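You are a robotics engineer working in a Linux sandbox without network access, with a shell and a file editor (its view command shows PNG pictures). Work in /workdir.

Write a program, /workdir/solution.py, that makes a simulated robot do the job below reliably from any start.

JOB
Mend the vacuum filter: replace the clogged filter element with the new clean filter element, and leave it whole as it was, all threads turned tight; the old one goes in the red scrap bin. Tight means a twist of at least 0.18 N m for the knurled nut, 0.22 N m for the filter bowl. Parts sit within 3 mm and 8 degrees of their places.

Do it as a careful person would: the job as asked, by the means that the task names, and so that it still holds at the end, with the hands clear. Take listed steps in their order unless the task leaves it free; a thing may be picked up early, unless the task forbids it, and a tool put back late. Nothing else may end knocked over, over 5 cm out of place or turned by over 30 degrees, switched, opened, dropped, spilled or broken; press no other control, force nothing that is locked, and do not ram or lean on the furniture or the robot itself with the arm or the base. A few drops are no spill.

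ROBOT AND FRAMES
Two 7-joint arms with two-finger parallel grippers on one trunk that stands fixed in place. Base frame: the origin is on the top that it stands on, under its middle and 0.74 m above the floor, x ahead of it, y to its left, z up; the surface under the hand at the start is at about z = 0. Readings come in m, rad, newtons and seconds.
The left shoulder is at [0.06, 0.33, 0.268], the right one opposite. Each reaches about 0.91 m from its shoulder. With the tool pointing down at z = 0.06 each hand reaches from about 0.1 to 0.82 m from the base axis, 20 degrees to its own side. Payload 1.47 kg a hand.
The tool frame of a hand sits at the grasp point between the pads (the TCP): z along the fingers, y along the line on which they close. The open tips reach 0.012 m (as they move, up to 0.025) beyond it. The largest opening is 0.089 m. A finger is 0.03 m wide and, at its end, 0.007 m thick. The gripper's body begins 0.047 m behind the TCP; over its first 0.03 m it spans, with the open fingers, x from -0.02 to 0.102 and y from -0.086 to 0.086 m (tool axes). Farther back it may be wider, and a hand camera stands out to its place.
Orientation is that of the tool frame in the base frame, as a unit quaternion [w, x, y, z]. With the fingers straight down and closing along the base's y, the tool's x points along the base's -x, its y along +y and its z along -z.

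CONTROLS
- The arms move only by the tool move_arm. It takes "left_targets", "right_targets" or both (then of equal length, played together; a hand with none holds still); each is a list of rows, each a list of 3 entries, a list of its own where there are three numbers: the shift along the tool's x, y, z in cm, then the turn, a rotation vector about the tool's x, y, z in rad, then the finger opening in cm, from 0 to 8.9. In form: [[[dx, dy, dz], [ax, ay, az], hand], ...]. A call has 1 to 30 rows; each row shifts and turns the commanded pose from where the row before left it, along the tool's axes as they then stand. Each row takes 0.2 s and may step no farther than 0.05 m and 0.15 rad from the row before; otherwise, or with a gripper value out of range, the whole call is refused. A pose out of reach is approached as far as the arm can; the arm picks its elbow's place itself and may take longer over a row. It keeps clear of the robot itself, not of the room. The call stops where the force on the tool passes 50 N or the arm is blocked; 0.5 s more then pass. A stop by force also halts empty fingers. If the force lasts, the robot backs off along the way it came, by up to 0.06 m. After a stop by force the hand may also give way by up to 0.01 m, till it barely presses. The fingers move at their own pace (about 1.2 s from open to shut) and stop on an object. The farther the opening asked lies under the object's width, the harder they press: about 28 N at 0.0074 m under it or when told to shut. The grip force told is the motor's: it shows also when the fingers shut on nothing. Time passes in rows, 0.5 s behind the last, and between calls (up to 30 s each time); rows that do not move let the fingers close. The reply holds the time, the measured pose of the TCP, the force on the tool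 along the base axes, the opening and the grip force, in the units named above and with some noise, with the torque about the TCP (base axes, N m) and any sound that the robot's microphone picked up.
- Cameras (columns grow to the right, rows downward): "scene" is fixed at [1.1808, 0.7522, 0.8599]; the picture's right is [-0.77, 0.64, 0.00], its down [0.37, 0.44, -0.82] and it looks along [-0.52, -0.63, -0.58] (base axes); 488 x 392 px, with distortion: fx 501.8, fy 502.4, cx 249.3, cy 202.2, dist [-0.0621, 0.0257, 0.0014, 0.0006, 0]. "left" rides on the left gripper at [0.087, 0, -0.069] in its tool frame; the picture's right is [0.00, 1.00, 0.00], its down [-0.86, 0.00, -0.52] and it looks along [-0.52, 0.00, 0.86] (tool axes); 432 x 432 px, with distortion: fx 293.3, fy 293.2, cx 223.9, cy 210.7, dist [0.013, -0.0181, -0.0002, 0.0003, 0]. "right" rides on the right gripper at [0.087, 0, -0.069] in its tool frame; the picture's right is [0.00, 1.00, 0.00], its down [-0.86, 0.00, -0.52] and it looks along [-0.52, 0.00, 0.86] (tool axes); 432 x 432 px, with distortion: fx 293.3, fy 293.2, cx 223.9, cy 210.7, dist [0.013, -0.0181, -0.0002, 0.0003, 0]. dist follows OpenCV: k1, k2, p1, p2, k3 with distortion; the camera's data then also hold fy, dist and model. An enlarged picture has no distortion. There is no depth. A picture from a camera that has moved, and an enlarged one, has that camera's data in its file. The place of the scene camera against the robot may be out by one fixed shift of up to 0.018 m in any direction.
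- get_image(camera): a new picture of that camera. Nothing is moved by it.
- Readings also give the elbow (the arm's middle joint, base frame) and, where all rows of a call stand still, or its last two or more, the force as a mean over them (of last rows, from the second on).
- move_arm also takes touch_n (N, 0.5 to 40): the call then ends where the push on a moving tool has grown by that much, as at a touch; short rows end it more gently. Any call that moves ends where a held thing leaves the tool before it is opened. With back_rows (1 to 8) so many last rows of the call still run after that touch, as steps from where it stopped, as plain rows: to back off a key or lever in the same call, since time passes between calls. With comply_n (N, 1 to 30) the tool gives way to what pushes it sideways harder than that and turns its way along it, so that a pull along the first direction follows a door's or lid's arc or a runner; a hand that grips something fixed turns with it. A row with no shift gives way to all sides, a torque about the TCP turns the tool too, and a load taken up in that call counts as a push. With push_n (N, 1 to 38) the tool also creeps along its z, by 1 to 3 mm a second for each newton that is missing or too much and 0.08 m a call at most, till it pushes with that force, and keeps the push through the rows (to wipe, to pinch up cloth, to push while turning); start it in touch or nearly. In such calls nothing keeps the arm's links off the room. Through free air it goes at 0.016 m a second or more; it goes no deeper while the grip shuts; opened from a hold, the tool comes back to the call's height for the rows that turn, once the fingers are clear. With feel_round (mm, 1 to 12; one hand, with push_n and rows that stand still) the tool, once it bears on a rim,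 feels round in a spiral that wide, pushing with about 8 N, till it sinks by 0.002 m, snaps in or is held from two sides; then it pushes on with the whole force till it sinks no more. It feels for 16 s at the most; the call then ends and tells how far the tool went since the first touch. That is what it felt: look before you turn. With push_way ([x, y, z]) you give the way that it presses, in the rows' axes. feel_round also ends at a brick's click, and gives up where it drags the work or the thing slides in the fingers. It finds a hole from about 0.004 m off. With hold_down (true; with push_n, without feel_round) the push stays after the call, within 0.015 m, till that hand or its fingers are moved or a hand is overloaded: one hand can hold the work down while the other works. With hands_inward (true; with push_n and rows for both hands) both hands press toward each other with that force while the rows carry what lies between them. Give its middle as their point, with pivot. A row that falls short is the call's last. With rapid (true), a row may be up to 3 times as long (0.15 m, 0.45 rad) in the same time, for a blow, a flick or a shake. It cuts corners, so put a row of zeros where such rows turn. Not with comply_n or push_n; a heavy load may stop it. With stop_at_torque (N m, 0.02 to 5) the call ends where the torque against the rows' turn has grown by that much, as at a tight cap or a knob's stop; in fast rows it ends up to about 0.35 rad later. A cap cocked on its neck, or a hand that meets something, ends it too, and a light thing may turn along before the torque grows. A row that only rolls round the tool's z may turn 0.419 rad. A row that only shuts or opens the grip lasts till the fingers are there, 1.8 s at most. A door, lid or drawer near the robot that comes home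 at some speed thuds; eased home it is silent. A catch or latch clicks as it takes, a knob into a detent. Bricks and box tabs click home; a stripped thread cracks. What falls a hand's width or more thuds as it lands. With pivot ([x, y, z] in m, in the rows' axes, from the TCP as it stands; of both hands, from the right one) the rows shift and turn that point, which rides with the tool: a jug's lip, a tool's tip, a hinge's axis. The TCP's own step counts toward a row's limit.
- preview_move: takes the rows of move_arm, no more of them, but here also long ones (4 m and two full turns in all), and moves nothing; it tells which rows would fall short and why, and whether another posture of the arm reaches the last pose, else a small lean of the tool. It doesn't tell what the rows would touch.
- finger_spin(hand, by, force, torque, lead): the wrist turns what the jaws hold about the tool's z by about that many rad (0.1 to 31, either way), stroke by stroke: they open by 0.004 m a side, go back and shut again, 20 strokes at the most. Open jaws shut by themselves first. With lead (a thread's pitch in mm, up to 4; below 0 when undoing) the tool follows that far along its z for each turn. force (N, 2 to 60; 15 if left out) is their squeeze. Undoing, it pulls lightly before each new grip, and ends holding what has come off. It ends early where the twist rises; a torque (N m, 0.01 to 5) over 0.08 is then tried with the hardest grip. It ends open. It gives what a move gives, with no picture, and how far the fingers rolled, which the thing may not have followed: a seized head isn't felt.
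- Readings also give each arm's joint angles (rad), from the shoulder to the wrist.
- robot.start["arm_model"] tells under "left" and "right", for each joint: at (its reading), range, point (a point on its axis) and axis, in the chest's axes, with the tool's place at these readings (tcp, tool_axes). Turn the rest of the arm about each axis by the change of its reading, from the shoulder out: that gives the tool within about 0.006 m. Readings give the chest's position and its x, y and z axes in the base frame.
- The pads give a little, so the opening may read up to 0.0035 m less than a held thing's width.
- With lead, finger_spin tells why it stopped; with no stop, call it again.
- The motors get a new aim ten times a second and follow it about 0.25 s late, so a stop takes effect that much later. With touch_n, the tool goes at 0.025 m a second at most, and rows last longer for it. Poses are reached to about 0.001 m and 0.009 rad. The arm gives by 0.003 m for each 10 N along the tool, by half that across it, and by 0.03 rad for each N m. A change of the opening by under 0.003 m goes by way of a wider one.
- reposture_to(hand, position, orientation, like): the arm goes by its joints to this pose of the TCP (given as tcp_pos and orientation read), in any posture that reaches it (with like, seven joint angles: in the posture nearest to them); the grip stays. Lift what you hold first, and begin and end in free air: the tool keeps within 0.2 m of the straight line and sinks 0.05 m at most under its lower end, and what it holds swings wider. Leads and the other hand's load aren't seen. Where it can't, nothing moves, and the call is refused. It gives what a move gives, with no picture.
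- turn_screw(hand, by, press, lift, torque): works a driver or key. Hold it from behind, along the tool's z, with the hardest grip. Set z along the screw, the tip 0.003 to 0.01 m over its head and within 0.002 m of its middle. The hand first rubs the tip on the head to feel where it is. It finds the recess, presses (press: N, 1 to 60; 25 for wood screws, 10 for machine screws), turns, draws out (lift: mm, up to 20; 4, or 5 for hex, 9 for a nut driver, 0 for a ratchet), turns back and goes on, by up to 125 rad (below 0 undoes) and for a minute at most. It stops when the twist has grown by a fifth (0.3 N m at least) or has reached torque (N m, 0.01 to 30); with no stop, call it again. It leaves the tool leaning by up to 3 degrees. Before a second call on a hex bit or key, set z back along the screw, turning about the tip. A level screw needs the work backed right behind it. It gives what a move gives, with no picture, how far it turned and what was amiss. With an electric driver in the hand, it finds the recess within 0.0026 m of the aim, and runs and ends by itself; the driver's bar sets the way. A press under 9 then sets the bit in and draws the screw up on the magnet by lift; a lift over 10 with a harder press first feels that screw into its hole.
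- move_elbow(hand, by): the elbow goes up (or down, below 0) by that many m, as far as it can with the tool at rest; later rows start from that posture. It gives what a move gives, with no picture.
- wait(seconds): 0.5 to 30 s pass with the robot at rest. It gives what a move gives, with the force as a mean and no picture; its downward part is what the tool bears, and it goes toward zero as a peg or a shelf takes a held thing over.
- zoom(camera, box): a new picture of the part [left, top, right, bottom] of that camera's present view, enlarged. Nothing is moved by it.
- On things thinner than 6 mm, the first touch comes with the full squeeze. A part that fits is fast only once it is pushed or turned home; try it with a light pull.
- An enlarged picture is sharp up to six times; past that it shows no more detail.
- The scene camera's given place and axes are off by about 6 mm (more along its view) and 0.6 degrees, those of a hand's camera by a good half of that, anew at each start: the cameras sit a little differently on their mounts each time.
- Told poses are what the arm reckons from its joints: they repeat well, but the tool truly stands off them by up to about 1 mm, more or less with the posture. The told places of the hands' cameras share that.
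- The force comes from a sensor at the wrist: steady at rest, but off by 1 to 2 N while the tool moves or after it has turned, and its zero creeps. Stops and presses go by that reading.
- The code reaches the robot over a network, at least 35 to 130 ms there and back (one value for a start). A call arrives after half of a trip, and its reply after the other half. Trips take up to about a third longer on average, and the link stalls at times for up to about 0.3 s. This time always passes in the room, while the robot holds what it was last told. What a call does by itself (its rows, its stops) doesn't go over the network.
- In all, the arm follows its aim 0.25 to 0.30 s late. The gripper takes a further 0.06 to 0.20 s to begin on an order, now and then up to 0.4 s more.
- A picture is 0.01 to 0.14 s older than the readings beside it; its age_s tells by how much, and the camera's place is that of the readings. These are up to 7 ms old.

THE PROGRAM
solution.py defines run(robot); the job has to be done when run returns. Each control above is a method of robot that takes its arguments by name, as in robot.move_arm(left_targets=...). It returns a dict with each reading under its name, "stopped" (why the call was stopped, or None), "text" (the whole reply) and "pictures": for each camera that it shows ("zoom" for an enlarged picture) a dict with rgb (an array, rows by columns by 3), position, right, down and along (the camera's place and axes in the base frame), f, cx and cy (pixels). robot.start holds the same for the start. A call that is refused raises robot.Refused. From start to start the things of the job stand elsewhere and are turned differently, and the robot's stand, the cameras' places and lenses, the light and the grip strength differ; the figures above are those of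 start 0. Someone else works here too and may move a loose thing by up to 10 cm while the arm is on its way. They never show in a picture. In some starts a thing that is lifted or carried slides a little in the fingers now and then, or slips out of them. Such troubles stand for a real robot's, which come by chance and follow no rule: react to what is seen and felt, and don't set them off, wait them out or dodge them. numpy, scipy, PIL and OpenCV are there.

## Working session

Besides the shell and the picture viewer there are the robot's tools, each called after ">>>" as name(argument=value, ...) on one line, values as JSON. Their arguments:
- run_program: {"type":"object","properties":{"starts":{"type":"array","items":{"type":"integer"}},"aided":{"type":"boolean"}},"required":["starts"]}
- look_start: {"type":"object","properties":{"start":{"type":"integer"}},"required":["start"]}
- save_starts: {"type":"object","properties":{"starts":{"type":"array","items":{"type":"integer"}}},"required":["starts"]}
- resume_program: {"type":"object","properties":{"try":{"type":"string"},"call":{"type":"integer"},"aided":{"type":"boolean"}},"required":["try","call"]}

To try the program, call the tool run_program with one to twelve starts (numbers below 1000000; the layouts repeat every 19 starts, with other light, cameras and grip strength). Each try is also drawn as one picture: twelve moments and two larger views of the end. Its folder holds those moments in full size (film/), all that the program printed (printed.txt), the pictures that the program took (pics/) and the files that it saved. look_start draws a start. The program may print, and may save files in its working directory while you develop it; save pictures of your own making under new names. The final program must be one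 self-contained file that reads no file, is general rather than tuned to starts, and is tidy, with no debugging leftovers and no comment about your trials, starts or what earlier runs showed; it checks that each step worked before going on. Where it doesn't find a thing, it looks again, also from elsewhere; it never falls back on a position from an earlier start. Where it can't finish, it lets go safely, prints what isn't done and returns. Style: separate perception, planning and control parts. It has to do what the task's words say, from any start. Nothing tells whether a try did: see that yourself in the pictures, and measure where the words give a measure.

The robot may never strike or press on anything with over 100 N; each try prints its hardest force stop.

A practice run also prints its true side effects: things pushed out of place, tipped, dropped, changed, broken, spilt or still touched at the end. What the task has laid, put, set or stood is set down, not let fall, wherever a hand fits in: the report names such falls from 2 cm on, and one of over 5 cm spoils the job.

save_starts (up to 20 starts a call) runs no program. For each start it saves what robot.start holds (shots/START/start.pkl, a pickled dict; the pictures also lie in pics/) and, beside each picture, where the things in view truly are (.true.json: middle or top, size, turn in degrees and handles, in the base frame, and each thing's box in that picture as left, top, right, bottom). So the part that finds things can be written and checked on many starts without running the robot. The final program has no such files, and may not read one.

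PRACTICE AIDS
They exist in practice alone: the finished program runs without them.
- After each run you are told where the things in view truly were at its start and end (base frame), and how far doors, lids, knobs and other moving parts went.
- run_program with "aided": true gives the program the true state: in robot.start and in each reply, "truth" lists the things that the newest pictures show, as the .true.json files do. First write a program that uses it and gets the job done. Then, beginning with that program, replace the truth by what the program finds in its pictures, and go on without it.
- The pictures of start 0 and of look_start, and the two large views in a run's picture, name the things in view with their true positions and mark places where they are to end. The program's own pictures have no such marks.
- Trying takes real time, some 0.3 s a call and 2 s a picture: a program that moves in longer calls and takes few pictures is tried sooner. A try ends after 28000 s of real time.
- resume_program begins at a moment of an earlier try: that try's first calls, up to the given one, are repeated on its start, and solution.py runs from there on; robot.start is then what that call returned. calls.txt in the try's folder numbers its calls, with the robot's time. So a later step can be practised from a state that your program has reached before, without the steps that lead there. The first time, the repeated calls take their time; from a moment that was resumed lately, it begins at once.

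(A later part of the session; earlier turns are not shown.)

```bash
cd /workdir && cat src/00_head.py src/05_shapes.py src/30_control.py
```

```text
"""Mend the vacuum filter: bowl, nut and cap off, elements changed, all put back and turned tight.

The file has four parts: the shapes of things, perception, planning and control.
Lengths are in metres and angles in radians, in the base frame unless said otherwise.
"""
from contextlib import suppress
from dataclasses import dataclass, replace
from functools import cached_property, partial
from itertools import chain, combinations, groupby, product

import cv2
import numpy as np
from scipy import ndimage
from scipy.spatial.transform import Rotation

UP = np.array([0.0, 0.0, 1.0])


def at(point, z):
    """The point at height z over or under the given one."""
    return np.array([point[0], point[1], z], float)


def unit(v):
    return v / np.maximum(np.linalg.norm(v, axis=-1, keepdims=True), 1e-12)


def heading(angle):
    return np.stack([np.cos(angle), np.sin(angle), np.zeros_like(angle)], -1)


def about_z(angle):
    return Rotation.from_rotvec(angle * UP).as_matrix()


def wrapped(angle):
    return (angle + np.pi) % (2 * np.pi) - np.pi


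def apart(a, b):
    """Level distance between points."""
    return np.linalg.norm(np.asarray(a)[..., :2] - np.asarray(b)[..., :2], axis=-1)


def grid(centre, reach, step):
    """A square of points on the table, indexed by x, then y."""
    ticks = np.arange(-round(reach / step), round(reach / step) + 1) * step
    x, y = np.meshgrid(centre[0] + ticks, centre[1] + ticks, indexing="ij")
    return np.stack([x, y, np.zeros_like(x)], -1)


def best_first(options):
    """Pairs of a merit and a choice, sorted."""
    return sorted(options, key=lambda option: -option[0])


def best_of(options):
    return best_first(options)[0]

# ======================================================================== shapes

@dataclass(frozen=True)
class Part:
    """A round part of the filter. Heights on it count from its foot."""
    name: str
    colour: str
    radius: float
    height: float
    seat: float         # height of its foot over the table when it is fitted
    hold: float         # height on it for the middle of the pads
    tubes: tuple        # its body: inner radius, outer radius, lower end, upper end
    rings: tuple        # its circular edges: radius, height
    faces: tuple        # circles on which its colour shows: radius, height
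    pitch: float = 0.0
    travel: float = 0.0  # length of its thread
    tight: float = 0.0   # least twist in N m
    reversible: bool = False
    short: bool = True   # whether the fingers can span its length
    pale: tuple = (0.0, 1.0)    # least and greatest share of its mantle that looks pale
    clear_match: float = 0.8    # share of its edges that shows in a good picture


BOWL = Part("filter bowl", "drab", 0.0278, 0.092, 0.042, 0.07,
            tubes=((0.025, 0.0278, 0.0, 0.0159), (0.0275, 0.0275, 0.016, 0.09), (0.0245, 0.0245, 0.016, 0.085)),
            rings=((0.0278, 0.0), (0.0278, 0.0159), (0.0261, 0.0908), (0.0239, 0.0853)),
            faces=((0.02, 0.005), (0.02, 0.05), (0.02, 0.09)),
            pitch=0.002, travel=0.006, tight=0.22, short=False, clear_match=0.6)
NUT = Part("knurled nut", "gold", 0.0126, 0.016, 0.106, 0.0135,
           tubes=((0.004, 0.0126, 0.0048, 0.015), (0.004, 0.012, 0.004, 0.016), (0.004, 0.006, 0.0, 0.005)),
           rings=((0.012, 0.016), (0.0126, 0.015), (0.0126, 0.0048), (0.0042, 0.016), (0.0035, 0.015),
                  (0.0118, 0.004), (0.006, 0.004), (0.0058, 0.0), (0.004, 0.0)),
           faces=((0.007, 0.016), (0.011, 0.016), (0.005, 0.001)), pitch=0.001, travel=0.0055, tight=0.18)
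CAP = Part("baffle cap", "blue", 0.02035, 0.012, 0.094, 0.0135,
           tubes=((0.0178, 0.02035, 0.0, 0.011), (0.004, 0.019, 0.004, 0.0115)),
           rings=((0.02035, 0.011), (0.02035, 0.0), (0.0043, 0.012), (0.02035, 0.004),
                  (0.0178, 0.0), (0.0178, 0.004), (0.004, 0.004)),
           faces=((0.009, 0.012), (0.018, 0.012), (0.018, 0.002)))
NEW = Part("clean element", "drab", 0.01705, 0.056, 0.042, 0.045,
           tubes=((0.0077, 0.0168, 0.0, 0.056),),
           rings=((0.01705, 0.056), (0.01705, 0.0535), (0.01705, 0.0), (0.0077, 0.056), (0.0077, 0.0)),
           faces=((0.01, 0.056), (0.015, 0.056)), reversible=True, pale=(0.12, 1.0))
OLD = replace(NEW, name="clogged element", pale=(0.0, 0.3))

STUD_TOP = 0.113
BIN_RIM, BIN_FLOOR = 0.075, 0.003
BIN_OUTSIDE, BIN_INSIDE = (0.051, -0.085, 0.085), (0.037, -0.047, 0.071)   # half width, front, back
BIN_OUTLINES = {0.0: (0.041, -0.047, 0.075), 0.04: (0.046, -0.083, 0.079), 0.073: (0.05, -0.05, 0.084)}
LEAFLET, LEAFLET_TOP, LEAFLET_LEAN = (0.21, -0.097, 0.097), 0.27, 0.49

SHOULDERS = {"left": np.array([0.06, 0.33, 0.268]), "right": np.array([0.06, -0.33, 0.268])}
ROBOT_POSTS = [((0.0, 0.0), 0.05, 0.12), ((0.04, 0.0), 0.035, 0.12), ((-0.05, 0.0), 0.05, 0.5),    # middle, radius, height
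               *((shoulder, *size) for shoulder in SHOULDERS.values() for size in ((0.07, 0.1), (0.045, 0.35)))]
OTHER = {"left": "right", "right": "left"}
HOME_AHEAD = 0.39   # with its hand this far ahead, an arm keeps its elbow over its own foot
WIDE_OPEN = 0.089
CAMERA = np.array([0.087, 0.0, -0.069])
PAD, TIP = 0.013, 0.025     # middle of the pads and end of the fingers, beyond the TCP


def outside_box(points, box):
    """Signed level distance of points, given in the bin's axes, from one of its rectangles."""
    width, front, back = box
    return np.max([abs(points[..., 0]) - width, front - points[..., 1], points[..., 1] - back], 0)


def hand_balls(gap):
    """Balls (x, y, z, radius) in the tool frame that fill the hand."""
    balls = [(0.08, 0, -0.078, 0.03), (0.04, 0, -0.085, 0.025), (0, 0, -0.07, 0.024),
             (0, 0, -0.12, 0.048), (-0.01, 0, -0.18, 0.055), (0, 0, -0.26, 0.07)]
    for side in (1, -1):
        balls += [(x, side * (gap / 2 + out), z, 0.007)
                  for x in (-0.009, 0.009) for out, z in ((0.002, 0.018), (0.005, 0.003), (0.009, -0.012))]
        balls += [(0, side * (gap / 2 + 0.012), -0.035, 0.017), (0, side * (gap / 2 + 0.024), -0.067, 0.02)]
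    return np.array(balls)


def finger_depth(tilt):
    """How far the fingers reach below the TCP."""
    return TIP * np.cos(tilt) + 0.015 * abs(np.sin(tilt))


def finger_corners(gap):
    """Corners, in the tool frame, of a hull round each finger."""
    sides = ((gap / 2 - 0.005, TIP), (gap / 2 + 0.014, TIP), (gap / 2 - 0.005, -0.03), (gap / 2 + 0.055, -0.03))
    return np.array([[(x, side * y, z) for x in (-0.021, 0.021) for y, z in sides] for side in (1, -1)])


@dataclass(frozen=True, eq=False)
class Lie:
    """How a part lies: its foot, and the direction from there to its top."""
    foot: np.ndarray
    axis: np.ndarray

    def point(self, height):
        return self.foot + height * self.axis

    def circle(self, count):
        """Unit vectors round the axis."""
        u = unit(np.cross(self.axis, np.eye(3)[np.argmin(abs(self.axis))]))
        angle = np.arange(count)[:, None] * 2 * np.pi / count
        return np.cos(angle) * u + np.sin(angle) * np.cross(self.axis, u)

    def skin(self, part, margin=0.0):
        """Points on the part's mantle, or that far outside it."""
        heights = np.linspace(-margin, part.height + margin, 3)
        return np.concatenate([self.point(height) + (part.radius + margin) * self.circle(12) for height in heights])

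    def middle(self, part):
        return self.point(part.height / 2)

    def bottom(self, part):
        """Height of the part's lowest point."""
        return self.middle(part)[2] - abs(self.axis[2]) * part.height / 2 - np.hypot(*self.axis[:2]) * part.radius

    def moved(self, shift):
        return Lie(self.foot + shift, self.axis)


def lie_about(part, middle, axis):
    return Lie(middle - axis * part.height / 2, axis)


@dataclass(frozen=True, eq=False)
class Pose:
    """A pose of the tool: its camera is on the side given by yaw, and tilt swings the fingers that way."""
    pos: np.ndarray
    yaw: float
    tilt: float = 0.0

    @cached_property
    def axes(self):
        x = np.cos(self.tilt) * heading(self.yaw) + np.sin(self.tilt) * UP
        z = np.sin(self.tilt) * heading(self.yaw) - np.cos(self.tilt) * UP
        return np.column_stack([x, np.cross(z, x), z])

    def at(self, z):
        return replace(self, pos=at(self.pos, z))

    def moved(self, shift):
        return replace(self, pos=self.pos + shift)

    def screwed(self, centre, angle, rise):
        """Turned anticlockwise about the upright line through the centre, and raised."""
        return Pose(centre + about_z(angle) @ (self.pos - centre) + rise * UP, self.yaw + angle, self.tilt)

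    def equals(self, other):
        return np.allclose([*self.pos, self.yaw, self.tilt], [*other.pos, other.yaw, other.tilt])

    def steps_to(self, other, step=0.04):
        """Poses along the way to the other one, each within one row of the last."""
        way, turn = np.linalg.norm(other.pos - self.pos), abs(other.yaw - self.yaw) + abs(other.tilt - self.tilt)
        count = max(way / step, turn / 0.145)
        if self.tilt == other.tilt == 0:    # rows that barely shift may roll faster
            count = min(count, max(way / 0.00095, turn / 0.416))
        count = max(int(np.ceil(count)), 1)
        return [Pose(self.pos + s * (other.pos - self.pos), self.yaw + s * (other.yaw - self.yaw),
                     self.tilt + s * (other.tilt - self.tilt)) for s in np.arange(1, count + 1) / count]


def pose_with(tool_point, place, yaw, tilt=0.0):
    """The pose that brings a point of the tool frame to a place."""
    pose = Pose(place, yaw, tilt)
    return pose.moved(-pose.axes @ tool_point)


# ======================================================================== control

class Trouble(Exception):
    """A step did not work."""


class Lost(Trouble):
    """A part is not where it was thought to be."""

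    def __init__(self, part, how, near=None):
        super().__init__(f"the {part.name} {how}")
        self.part, self.near = part, near


class Arm:
    """One arm with its gripper and camera. It keeps track of the pose that the robot was last told."""

    def __init__(self, robot, side):
        self.robot, self.side = robot, side
        self.sense = 1 if side == "left" else -1    # the joints of the two arms count in opposite ways
        self.reading = robot.start
        self.gap = WIDE_OPEN
        self.part = self.grip = None
        self.parked = False
        self.eye_shift = np.zeros(3)
        self.home = np.array([HOME_AHEAD, *self.place[1:]])
        self.lens = dict(robot.start["pictures"][side])
        self.lens["position"] = np.array(self.lens["position"]) - self.place
        for key in ("position", "right", "down", "along"):
            self.lens[key] = np.array(self.lens[key]) @ self.axes
        self.adopt_measured()

    def read(self, name):
        return np.array(self.reading[f"{self.side}_{name}"], float)

    @property
    def place(self):
        return self.read("tcp_pos")

    @property
    def axes(self):
        return Rotation.from_quat(np.roll(self.read("orientation"), -1)).as_matrix()

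    @property
    def wrist(self):
        """The last joint's angle, counted like yaw."""
        return self.sense * self.read("joint angles")[6]

    @property
    def swing(self):
        return swing_of(self.side, self.pose)

    def adopt_measured(self):
        """Go on from where the tool is measured to be."""
        axes = self.told_axes = self.axes
        near = bearing(self.side, self.place) + self.wrist
        yaw = near + wrapped(np.arctan2(axes[0, 1], -axes[1, 1]) - near)
        tilt = np.arctan2(axes[2, 0], -axes[2, 2])
        self.pose = Pose(self.place, yaw, tilt if abs(tilt) > 0.025 else 0.0)

    def rows(self, poses, gap):
        place, axes, rows = self.pose.pos, self.told_axes, []
        for pose in poses:
            turn = Rotation.from_matrix(axes.T @ pose.axes).as_rotvec()
            rows.append([np.round(100 * (pose.pos - place) @ axes, 5).tolist(), np.round(turn, 7).tolist(), round(100 * gap, 2)])
            place, axes = pose.pos, pose.axes
        return rows

    def steps(self, goals, step):
        poses = [] if np.allclose(self.told_axes, self.pose.axes) else [self.pose]
        for start, goal in zip((self.pose, *goals), goals):
            if not start.equals(goal):
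                poses += start.steps_to(goal, step)
        return poses or [self.pose]

    def can_go(self, *goals):
        poses = self.steps(goals, 0.08)
        poses = poses[::-1][::len(poses) // 30 + 1][::-1]
        try:
            return "every row is in reach" in self.robot.preview_move(**{f"{self.side}_targets": self.rows(poses, self.gap)})
        except self.robot.Refused:
            return False

    def move(self, *goals, step=0.04, loaded=False, **options):
        """Go through the poses. True if a touch or twist that was asked for ended the move."""
        poses = self.steps(goals, step)
        self.parked = False
        while poses:
            batch, poses = poses[:30], poses[30:]
            self.reading = self.robot.move_arm(**{f"{self.side}_targets": self.rows(batch, self.gap)}, **options)
            self.pose, self.told_axes = batch[-1], batch[-1].axes
            stopped = self.reading["stopped"]
            miss = np.linalg.norm(self.place - self.pose.pos) + 0.05 * np.linalg.norm(self.axes - self.told_axes)
            if stopped and "touch_n" in options and apart(self.place, self.pose.pos) < 0.003:
                self.pose = self.pose.at(self.place[2])
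            elif stopped or "push_n" in options or miss > (0.008 if loaded else 0.0025):
                self.adopt_measured()
            self.check_load(self.place if stopped else batch[len(batch) // 2].pos)
            if stopped and options or "push_n" in options:
                return True
            if stopped or miss > 0.01:
                raise Trouble(f"the {self.side} arm did not get where it was sent")
        return False

    def lower(self, z, force=4):
        """Go straight down to that height. True if something was touched first."""
        return self.move(self.pose.at(z), step=0.005, touch_n=force)

    def touch_down(self, expected, beyond, force):
        """Go straight down to a touch, slowly from just before the expected depth to that far beyond it."""
        depths = np.arange(max(expected - 0.005, 0), expected + beyond, 0.0015)
        self.move(*(self.pose.moved(-depth * UP) for depth in depths), step=0.005, touch_n=force)

    def open(self, gap):
        self.part, self.gap = None, gap
        self.move(loaded=True)

    def holds(self, part):
        return abs(self.read("finger_gap") - 2 * part.radius) < 0.0045

    def check_load(self, near):
        if self.part and not self.holds(self.part):
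            part, self.part = self.part, None
            raise Lost(part, "slipped out of the fingers", near)

    def shut(self, part):
        self.gap = 2 * part.radius - 0.01
        self.move(loaded=True)
        if not self.holds(part) or self.read("finger_force") < 8:
            self.move(loaded=True)
        if not self.holds(part):
            self.open(passing_gap(part))
            raise Lost(part, "is not between the fingers")

    def take(self, part, lie):
        """Note that the part, lying so, is now in the hand."""
        self.part, self.grip = part, grip_on(part, lie, self.place, self.axes)

    def held(self):
        return Lie(self.place + self.axes @ self.grip.foot, self.axes @ self.grip.axis)

    def balls(self):
        """Balls that fill the hand and what it holds, which may have slid down in the fingers."""
        if not self.part:
            return hand_balls(self.gap)
        return loaded_balls(self.part, self.grip.moved(-0.2 * self.part.height * self.axes[2]), passing_gap(self.part))

    def finger_spin(self, **arguments):
        self.reading = self.robot.finger_spin(hand=self.side, force=60, **arguments)
        self.adopt_measured()

    def reposture(self, pose, like=None):
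        """Go to the pose by the joints: near the given angles, or else with the elbow up and the wrist untwisted."""
        way = bearing(self.side, pose.pos)
        like = like or [-self.sense * way, 0.2, 0.0, 1.8, 0.0, 1.1, self.sense * (pose.yaw - way)]
        orientation = np.roll(Rotation.from_matrix(pose.axes).as_quat(), 1)
        self.reading = self.robot.reposture_to(hand=self.side, position=pose.pos.tolist(),
                                               orientation=orientation.tolist(), like=list(map(float, like)))
        self.pose, self.told_axes, self.parked = pose, pose.axes, False
        if self.reading["stopped"]:
            self.adopt_measured()
        self.check_load(pose.pos)
        if self.reading["stopped"]:
            raise Trouble(f"the {self.side} arm did not get where it was sent")

    def fly(self, *poses):
        """Go through the poses in free air. The last joint alone makes a turn on the spot, so that the elbow stays."""
        legs = [(here.equals(replace(there, yaw=here.yaw)) and not there.tilt, there)
                for here, there in zip((self.pose, *poses), poses) if not here.equals(there)]
        for on_the_spot, group in groupby(legs, lambda leg: leg[0]):
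            goals = [goal for _, goal in group]
            if on_the_spot:
                last_joint = self.sense * (self.wrist + goals[-1].yaw - self.pose.yaw)
                self.reposture(goals[-1], [*self.read("joint angles")[:6], last_joint])
            else:
                self.move(*goals, step=0.025 if self.part else 0.04)

    def is_contorted(self):
        """Whether upper arm or forearm has rolled over, or the wrist is so straight that it soon might."""
        angles = self.read("joint angles")
        return max(abs(angles[2]), abs(angles[4])) > 1.5 or angles[5] < 0.25

    def raise_elbow(self, limit):
        """Bring the elbow back over the line from shoulder to hand, if it has strayed beyond the limit."""
        across = heading(bearing(self.side, self.place - 0.247 * self.axes[:, 2]) + np.pi / 2)
        if abs((self.read("elbow") - SHOULDERS[self.side]) @ across) > limit:
            self.reading = self.robot.move_elbow(hand=self.side, by=0.2)

    def way_up(self):
        """Poses from home to upright over the arm's own foot, along which the elbow does not stick out."""
        way = bearing(self.side, self.home)
        places = [at(SHOULDERS[self.side] + out * heading(way), z) for out, z in ((0.33, 0.56), (0.22, 0.63))]
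        return [Pose(place, way) for place in (self.home, *places)]

    def park(self):
        """Stand the arm up, out of the other arm's way."""
        self.fly(*self.way_up())
        self.parked = True

    def unpark(self):
        self.move(*self.way_up()[::-1])

    def would_see(self, pose, point):
        lens = View(self.lens, hidden=finger_corners(WIDE_OPEN))
        return lens.shows("any", (grid(point, 0.03, 0.03) + point[2] * UP - pose.pos) @ pose.axes).all()

    def picture(self, hidden=()):
        hidden = [*hidden, *finger_corners(float(self.read("finger_gap"))) @ self.axes.T + self.place]
        if self.part:
            hidden.append(self.held().skin(self.part))
        picture = self.robot.get_image(camera=self.side)["pictures"][self.side]
        return View(picture, self.axes @ self.eye_shift, hidden)

    def close_up(self, points, margin):
        """An enlarged view of the points and that much around them."""
        lens = View(self.lens, self.eye_shift)
        pixels, depths = lens.project((points - self.place) @ self.axes)
        size = min(lens.clear.shape)
        half = np.clip(np.ptp(pixels, axis=0).max() / 2 + margin * lens.focal[0] / depths.mean(), size / 12, size / 2)
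        middle = np.clip((pixels.min(0) + pixels.max(0)) / 2, half, size - half)
        box = np.rint(np.r_[middle - half, middle + half]).astype(int).tolist()
        return View(self.robot.zoom(camera=self.side, box=box)["pictures"]["zoom"], self.axes @ self.eye_shift)
```

```bash
cd /workdir && cat src/10_coarse.py src/12_fine.py
```

```text
# ======================================================================== perception

class View:
    """A picture with its camera, and its pixels sorted by colour against the wooden table."""

    def __init__(self, picture, shift=0.0, hidden=()):
        self.rgb = np.asarray(picture["rgb"])
        self.eye = np.array(picture["position"]) + shift
        self.axes = np.array([picture[k] for k in ("right", "down", "along")], float)
        self.focal = np.array([picture["f"], picture.get("fy", picture["f"])])
        self.middle = np.array([picture["cx"], picture["cy"]])
        self.dist = picture.get("dist")
        self.clear = np.ones(self.rgb.shape[:2], np.uint8)
        for corners in hidden:
            cv2.fillConvexPoly(self.clear, cv2.convexHull(self.project(corners)[0].astype(np.int32)), 0)

    def project(self, points):
        """Pixels and depths of points."""
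        local = (points - self.eye) @ self.axes.T
        depth = np.maximum(local[..., 2], 1e-3)
        flat = local[..., :2] / depth[..., None]
        if self.dist is not None:
            r2 = np.minimum((flat ** 2).sum(-1, keepdims=True), 1.3)
            flat = flat * (1 + self.dist[0] * r2 + self.dist[1] * r2 ** 2)
        return flat * self.focal + self.middle, depth

    def shows(self, colour, points):
        """Whether each point is in sight and has that colour."""
        height, width = self.clear.shape
        u, v = np.moveaxis(np.rint(self.project(points)[0]).astype(int), -1, 0)
        inside = (u >= 0) & (u < width) & (v >= 0) & (v < height)
        u, v = np.clip(u, 0, width - 1), np.clip(v, 0, height - 1)
        return self.colours[colour][v, u] & inside & (self.clear[v, u] > 0)

    @cached_property
    def colours(self):
        rgb = cv2.GaussianBlur(self.rgb.astype(np.float32), (0, 0), 0.8)
        r, g, b = np.moveaxis(np.log(rgb + 12), -1, 0)
        warm = r - b
        yellow = 2 * g - r - b - 0.3 * (warm - 0.2)
        light = rgb.mean(-1)
        woody = (warm > 0.2) & (warm < 0.6) & (abs(yellow) < 0.07) & (light > 70)
        wood_warm, wood_light = 0.35, 170.0
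        if woody.mean() > 0.04:
            wood_warm, wood_light = np.median(warm[woody]), np.median(light[woody])
            yellow = yellow - np.median(yellow[woody])
        red = (yellow < -0.22) & (warm > 0) & (rgb[..., 0] > 0.25 * wood_light)
        blue = (warm < wood_warm - 0.75) & (rgb[..., 2] > 0.5 * wood_light)
        dark = (light < 0.45 * wood_light) & ~red & ~blue
        wood = (warm > 0.65 * wood_warm - 0.02) & (warm < wood_warm + 0.35) & (abs(yellow + 0.02) < 0.08) & ~dark
        gold = (yellow > 0.08) & (warm > 0.45 * wood_warm) & (rgb[..., 0] > 0.45 * wood_light)
        return {"any": np.ones_like(red), "wood": wood, "red": red, "blue": blue, "dark": dark, "gold": gold,
                "ground": wood | red, "drab": ~(wood | red | blue | gold), "pale": rgb[..., 2] > 0.27 * wood_light}

    def share(self, colour, points, radius):
        """How much of a square of that half width round each point has the colour."""
        pixels, depth = self.project(points)
        half = (radius * self.focal[0] / depth)[..., None]
        size = self.clear.shape[::-1]
        u0, v0 = np.moveaxis(np.clip(np.rint(pixels - half), 0, size).astype(int), -1, 0)
        u1, v1 = np.moveaxis(np.clip(np.rint(pixels + half) + 1, 0, size).astype(int), -1, 0)
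        hits, seen = (t[v1, u1] - t[v0, u1] - t[v1, u0] + t[v0, u0]
                      for t in (cv2.integral(self.colours[colour] * self.clear), cv2.integral(self.clear)))
        return hits / np.maximum(seen, 1)

    def spot(self, colour, points, radius):
        """How much each point looks like the middle of a lone spot of that colour and radius."""
        return self.share(colour, points, 0.7 * radius) - self.share(colour, points, 2.4 * radius)


def agreed(views, points, score):
    """The mean score over the views that show each point; few views count for less."""
    seen = [view.shows("any", points) for view in views]
    return sum(s * score(view) for s, view in zip(seen, views)) / (sum(seen) + 1.0)


def peaks(points, score, least, count):
    """The best separate maxima of a score."""
    found = []
    while len(found) < count and score.max() > least:
        found.append(points[np.unravel_index(score.argmax(), score.shape)])
        score = np.where(apart(points, found[-1]) < 0.03, least, score)
    return found


def bare_table(views, points):
    """Where some view sees wood on a grid of points."""
    return ndimage.binary_opening(np.any([view.shows("wood", points) for view in views], 0), np.ones((3, 3)))


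def table_top(bare):
    """The hull of the largest patch of bare table; walls are outside it."""
    patches, _ = ndimage.label(bare)
    largest = np.argwhere(patches == np.bincount(patches[bare]).argmax())
    return cv2.fillConvexPoly(np.zeros(bare.shape, np.uint8), cv2.convexHull(largest[:, ::-1].astype(np.int32)), 1)


def find_filter(views):
    """Likely places of the filter: a gold nut on a blue cap over a dark body, with bare table around."""
    points = grid((0.35, 0.0), 0.7, 0.005)
    look = agreed(views, points + 0.11 * UP, lambda view: (
        view.spot("gold", points + (NUT.seat + NUT.height) * UP, NUT.radius)
        + view.share("blue", points + 0.1 * UP, 0.02) - view.share("blue", points + 0.1 * UP, 0.05)
        + 0.5 * view.share("dark", points + 0.035 * UP, 0.03)))
    bare = bare_table(views, points).astype(float)
    island = ndimage.uniform_filter(bare, 41) - 2 * ndimage.uniform_filter(bare, 11)
    return peaks(points, look * np.clip(island / 0.45, 0.3, 1), 0.12, 3)


def find_loose(views, part, middles):
    """A score for the part standing or lying on the table with its middle at each point."""
    return agreed(views, middles, lambda view: view.spot(part.colour, middles, part.radius)
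                  * np.minimum(1, 0.2 + 2 * view.share("ground", middles, 2.5 * part.radius)))


def match_outlines(cells, layers, outlines):
    """Fit, place and yaw at which the rectangles best enclose the positive cells of their layers."""
    step = apart(cells[0, 0], cells[0, 1])
    margin = int(max(np.hypot(width, max(-front, back)) for width, front, back in outlines) / step) + 7
    best = -np.inf, None
    for yaw in np.arange(0, 2 * np.pi, np.radians(4)):
        local = grid((0, 0), margin * step, step) @ about_z(yaw)
        fit = 0
        for layer, outline in zip(layers, outlines):
            outside = outside_box(local, outline)
            stencil = np.exp(-(outside / (4 * step)) ** 2) * np.where(outside < 0, 1.0, -0.6)
            stencil /= len(layers) * stencil[stencil > 0].sum()
            fit = fit + cv2.matchTemplate(np.float32(layer), np.float32(stencil), cv2.TM_CCORR)
        i, j = np.unravel_index(fit.argmax(), fit.shape)
        best = best_of([best, (fit[i, j], (cells[i + margin, j + margin], yaw))])
    return best


def find_bin(views):
    """Middle and yaw of the scrap bin, or None: its outlines lie on red, with no red just beyond."""
    def redness(points):
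        return agreed(views, points, lambda view: 1.0 * view.shows("red", points) - view.shows("wood", points))

    table = grid((0.35, 0.0), 0.8, 0.01)
    red = agreed(views, table, lambda view: view.spot("red", table + 0.035 * UP, 0.06)
                 * view.share("red", table + 0.005 * UP, 0.02))
    fits = [(0.17, None)]
    for rough in peaks(table, red, 0.08, 2):
        cells = grid(rough, 0.17, 0.002)
        fits.append(match_outlines(cells, [redness(cells + z * UP) for z in BIN_OUTLINES], BIN_OUTLINES.values()))
    return best_of(fits)[1]


def find_leaflet(cells, bare, stud):
    """Middle and yaw of the leaflet's stand, which faces the filter, from the patch of table that it hides; or None."""
    hidden = np.where(bare, -1.0, table_top(bare))
    found = best_of([(0.4, None), match_outlines(cells, [hidden], [LEAFLET])])[1]
    if found and (stud - found[0]) @ about_z(found[1])[:, 1] > 0:
        return found[0], found[1] + np.pi
    return found


def bin_floor(scrap_bin):
    """Points all over the floor of the bin."""
    middle, yaw = scrap_bin
    local = grid((0, 0), 0.08, 0.005)
    return local[outside_box(local, BIN_INSIDE) < -0.005] @ about_z(yaw).T + middle


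def bin_is_there(view, scrap_bin):
    """Whether the view shows red all over the place of the bin, as far as that is in sight."""
    points = bin_floor(scrap_bin) + np.array([0, 0.04])[:, None, None] * UP
    return view.shows("red", points).sum() > 4 * view.shows("wood", points).sum()


def bin_is_filled(view, scrap_bin):
    """Whether the view shows something of an element's colour and size in the bin."""
    return view.share(OLD.colour, bin_floor(scrap_bin) + OLD.radius * UP, 0.01).max() > 0.5


def in_sight(part, lie, points, eye):
    """Whether the way from each point to the eye misses the part's own body."""
    rays = (points - lie.foot)[:, None] + np.geomspace(0.0008, 0.04, 14)[:, None] * unit(eye - points)[:, None]
    height = rays @ lie.axis
    radius = np.sqrt(abs((rays ** 2).sum(-1) - height ** 2))
    depths = [np.min([radius - inner, outer - radius, height - low, high - height], 0) for inner, outer, low, high in part.tubes]
    return np.max(depths, (0, 2)) < 0.0002


def part_edges(part, lie, eye):
    """Points on the part's visible edges, and the directions across them as the eye sees them."""
    circle = lie.circle(64)
    along = np.cross(lie.axis, circle)
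    points, tangents = [], []
    for radius, height in part.rings:
        every = 1 if radius > 0.455 * part.radius else 2
        points.append(lie.point(height) + radius * circle[::every])
        tangents.append(along[::every])
    toward = eye - lie.point((eye - lie.foot) @ lie.axis)
    for _, radius, low, high in part.tubes:
        cos = radius / np.linalg.norm(toward)
        heights = np.arange(low + 0.002, high - 0.001, 0.003)[:, None]
        for side in (1, -1) * int(cos < 0.9):
            out = cos * unit(toward) + side * np.sqrt(1 - cos ** 2) * np.cross(lie.axis, unit(toward))
            points.append(lie.point(heights) + radius * out)
            tangents.append(np.tile(lie.axis, (len(heights), 1)))
    points, tangents = np.concatenate(points), np.concatenate(tangents)
    shown = in_sight(part, lie, points, eye)
    return points[shown], unit(np.cross(tangents[shown], points[shown] - eye))


class Edges:
    """The edges in an enlarged view of a part."""

    def __init__(self, view, part, near, blur=0.0005):
        self.view, self.part = view, part
        self.pixel = float(view.project(near)[1]) / view.focal[0]
        rgb = view.rgb.astype(np.float32) / 130
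        grey = rgb.mean(-1, keepdims=True)
        tones = grey + 2 * (rgb - grey)
        self.sharp = cv2.GaussianBlur(tones, (0, 0), 1.0)
        soft = cv2.GaussianBlur(tones, (0, 0), max(1.0, blur / self.pixel))
        pixels = np.stack(np.meshgrid(*map(np.arange, rgb.shape[1::-1])), -1)
        steps = []
        for way in 1.6 * blur / self.pixel * heading(np.arange(8) * np.pi / 8)[:, :2]:
            steps.append(np.linalg.norm(sample(soft, pixels + way) - sample(soft, pixels - way), axis=-1))
        self.contrast = np.array(steps) / (np.array(steps) + 0.2)    # across each of eight directions

    def pixels(self, points, shifts):
        """Flat pixel numbers of the points, a row for each shift."""
        view = self.view
        height, width = view.clear.shape
        lens = np.c_[view.axes[:2].T * view.focal + np.outer(view.axes[2], view.middle + 0.5), view.axes[2]]
        u, v, depth = np.float32((points - view.eye) @ lens).T[:, None] + np.float32(shifts @ lens).T[..., None]
        return np.int32(np.clip(v / depth, 0, height - 1)) * width + np.int32(np.clip(u / depth, 0, width - 1))

    def coloured(self, lie, shifts):
        faces = np.concatenate([lie.point(h) + r * lie.circle(16) for r, h in self.part.faces])
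        return self.view.colours[self.part.colour].take(self.pixels(faces, shifts)).mean(1)

    def paleness(self, lie):
        """The pale share of the mantle's side that faces the camera."""
        out = lie.circle(48)
        out = out[np.argsort(out @ (lie.foot - self.view.eye))[:9]]
        mantle = np.concatenate([lie.point(h) + self.part.radius * out for h in np.linspace(0.2, 0.8, 7) * self.part.height])
        return self.view.shows("pale", mantle).mean()

    def agreement(self, lie, shifts):
        """How well edges and colour agree with the lie, moved by each shift."""
        points, across = part_edges(self.part, lie, self.view.eye)
        du, dv = (self.view.project(points + 1e-4 * across)[0] - self.view.project(points)[0]).T
        layer = np.int32(np.rint(np.arctan2(dv, du) * 8 / np.pi)) % 8 * self.contrast[0].size
        return self.contrast.take(self.pixels(points, shifts) + layer).mean(1) + 0.25 * self.coloured(lie, shifts)

    def nearest(self, points, across, reach):
        """For each point the offset of the likeliest edge within reach, and its strength from 0 to 1."""
        half = int(np.ceil(reach / self.pixel)) + 2
        ticks = np.arange(-half, half + 1) * self.pixel
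        along = unit(np.cross(across, points - self.view.eye))
        middle, aside, ahead = self.view.project(np.array([points, points + self.pixel * across, points + 0.0008 * along]))[0]
        pixels = middle[:, None] + (ticks / self.pixel)[:, None] * (aside - middle)[:, None]
        line = np.mean([sample(self.sharp, pixels + s * (ahead - middle)[:, None]) for s in np.linspace(-1, 1, 5)], 0)
        step = np.linalg.norm(line[:, 2:] - line[:, :-2], axis=-1)
        before, here, after = step[:, :-2], step[:, 1:-1], step[:, 2:]
        crest = here * ((here >= before) & (here > after))
        best = np.arange(len(points)), (crest / (crest + 0.3) * np.exp(-(ticks[2:-2] / reach) ** 2)).argmax(1)
        between = 0.5 * (after - before)[best] / np.maximum((2 * here - before - after)[best], 1e-4)
        strength = crest[best] ** 2 / (crest[best] ** 2 + 0.06 ** 2)
        return ticks[2:-2][best[1]] + np.clip(between, -1, 1) * self.pixel, strength


def sample(image, pixels):
    return cv2.remap(image, np.float32(pixels), None, cv2.INTER_LINEAR, borderMode=cv2.BORDER_REPLICATE)


def search(pictures, lie, shifts):
    """The best agreement of the pictures with the lie, moved by one of the shifts, and the lie moved so."""
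    score = np.mean([edges.agreement(lie, shifts) for edges in pictures], 0)
    return score.max(), lie.moved(shifts[score.argmax()])


FIXED, FREE = 1e-5, 1.0


def refine(pictures, lie, expected, slack, first_reach=0.002, frame=np.eye(3)):
    """A match from 0 to 1, and the lie fitted to the edges.

    slack tells how far it may shift along, then turn about, the frame's axes from the expected lie.
    Of several pictures, each may be a little out of place.
    """
    part, count = pictures[0].part, len(pictures)
    slack = np.r_[slack, [0.001 if count > 1 else FIXED] * 3 * count]
    spring = np.kron(np.eye(2 + count), frame.T) * (0.001 / slack)[:, None]
    errors = np.zeros((count, 3))
    for reach in [*np.geomspace(first_reach, 0.0008, 4 + count), 0.0008, 0.0008]:
        found = []
        for edges, error, own in zip(pictures, errors, np.eye(count)):
            points, across = part_edges(part, lie.moved(error), edges.view.eye)
            found.append((np.hstack([across, np.cross(points - lie.middle(part), across), np.kron(own, across)]),
                          *edges.nearest(points, across, reach)))
        rows, offset, strength = map(np.concatenate, zip(*found))
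        back = np.r_[expected.middle(part) - lie.middle(part), np.cross(lie.axis, expected.axis), -errors.ravel()]
        change = np.zeros(len(slack))
        for _ in range(3):
            weight = np.sqrt(strength / (1 + ((offset - rows @ change) / (0.3 * reach)) ** 2))
            change = np.linalg.lstsq(np.vstack([rows * weight[:, None], spring]),
                                     np.r_[offset * weight, spring @ back], rcond=None)[0]
        lie = lie_about(part, lie.middle(part) + change[:3], Rotation.from_rotvec(change[3:6]).apply(lie.axis))
        errors += change[6:].reshape(count, 3)
    coloured = np.mean([edges.coloured(lie, error[None]) for edges, error in zip(pictures, errors)])
    return np.mean(strength * (abs(offset) < 0.0005)) * min(0.5 + 1.2 * coloured, 1), lie


def fit_near(view, part, guess, reach, unsure=0.0):
    """Match and lie of a part that lies much as guessed, within reach of that place; its height may be unsure."""
    pictures = [Edges(view, part, guess.middle(part))]
    shifts = grid((0, 0), reach, 0.001).reshape(-1, 3)
    if unsure:
        ray = unit(guess.middle(part) - view.eye)
        shifts = np.concatenate([shifts @ view.axes + depth * ray for depth in (-unsure, 0, unsure)])
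    slack = [FREE, FREE, max(unsure, FIXED), FIXED, FIXED, 0.05]
    return refine(pictures, search(pictures, guess, shifts)[1], guess, slack)


def likelier(expected, other):
    """Of two fits the expected one, unless the other matches clearly better."""
    return other if other[0] > expected[0] + 0.05 else expected


def fit_on_stud(view, part, stud, height):
    """Match and lie of a part that sits on the filter, likely with its foot at about that height."""
    guess = Lie(at(stud, height), UP)
    pictures = [Edges(view, part, guess.point(part.height))]
    shifts = np.array(list(product((-0.001, 0, 0.001), (-0.001, 0, 0.001), part.seat - height + np.arange(-0.001, 0.016, 0.0007))))
    play = FIXED if part.pitch else 0.002
    return likelier(*(refine(pictures, start, guess, [play, play, FREE, FIXED, FIXED, FIXED])
                      for start in (guess, search(pictures, guess, shifts)[1])))


def fit_held(view, part, expected, tool_axes):
    """Match and lie of a part between the fingers, where it may have slid or swung."""
    pictures = [Edges(view, part, expected.point(part.height))]
    shifts = 0.001 * np.array(list(product(range(-12, 13), [0], range(-7, 22)))) @ tool_axes.T

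    def fit(guess, slide, swing):
        return refine(pictures, guess, guess, [slide, 0.001, slide, FIXED, swing, FIXED], frame=tool_axes)

    straight = likelier(fit(expected, 0.001, FIXED), fit(search(pictures, expected, shifts)[1], 0.003, FIXED))
    swung = [straight]
    for angle in (0.0, -0.15, 0.15, -0.35, 0.35, -0.55, 0.55, -0.75, 0.75):
        axis = Rotation.from_rotvec(angle * tool_axes[:, 1]).apply(expected.axis)
        match, lie = fit(search(pictures, Lie(expected.point(part.hold) - part.hold * axis, axis), shifts)[1], 0.003, FREE)
        if lie.axis @ expected.axis < np.cos(0.035):
            swung.append((match, lie))
    return likelier(straight, best_of(swung))


def convincing(part, match):
    return match > 0.63 * part.clear_match


def fit_anyhow(views, part, middle, floor):
    """Match and lie of a part near that middle: on a floor of that height on an end or its side, or else anyhow."""
    size = max(part.radius, part.height / 2)
    step = 0.001 + 0.065 * size
    pictures = [Edges(view, part, middle, 0.45 * step) for view in views]
    level = grid((0, 0), 0.012 + 0.2 * part.height, step).reshape(-1, 3)
    spacing = 2.2 * step / size

    def guesses(lean, heights):
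        """The best few lies with that lean, on the floor or with the middle at one of the heights."""
        found = []
        for way in np.linspace(0, 2 * np.pi, int(2 * np.pi * np.sin(lean) / spacing) + 1, endpoint=False):
            lie = lie_about(part, at(middle, 0), np.sin(lean) * heading(way) + np.cos(lean) * UP)
            rises = np.unique(np.maximum([0, *heights], floor - lie.bottom(part)))
            found.append(search(pictures, lie, np.concatenate([level + z * UP for z in rises])))
        return best_first(found)[:3]

    def evidence(fit):
        """Edges found less edges missed: of two lies that match alike, the one that explains more is right."""
        return (fit[0] - 0.63 * part.clear_match) * sum(len(part_edges(part, fit[1], view.eye)[0]) for view in views)

    def best_fit(found, slack):
        return max((refine(pictures, guess, guess, slack, 1.5 * step) for _, guess in found), key=evidence)

    match, lie = best_fit([guess for lean in (0, np.pi / 2, np.pi) for guess in guesses(lean, [])],
                          [FREE, FREE, FIXED, FIXED, FIXED, FREE])
    if match < part.clear_match:
        leans = np.linspace(0, np.pi, 2 * round(np.pi / 2 / spacing) + 1)
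        found = [guess for lean in leans[leans < (1.6 if part.reversible else 3.2)]
                 for guess in guesses(lean, middle[2] + np.linspace(-0.014, 0.014, 5))]
        match, lie = likelier((match, lie), best_fit(best_first(found)[:16], [FREE] * 6))
    return match * (part.pale[0] <= np.mean([edges.paleness(lie) for edges in pictures]) <= part.pale[1]), lie
```

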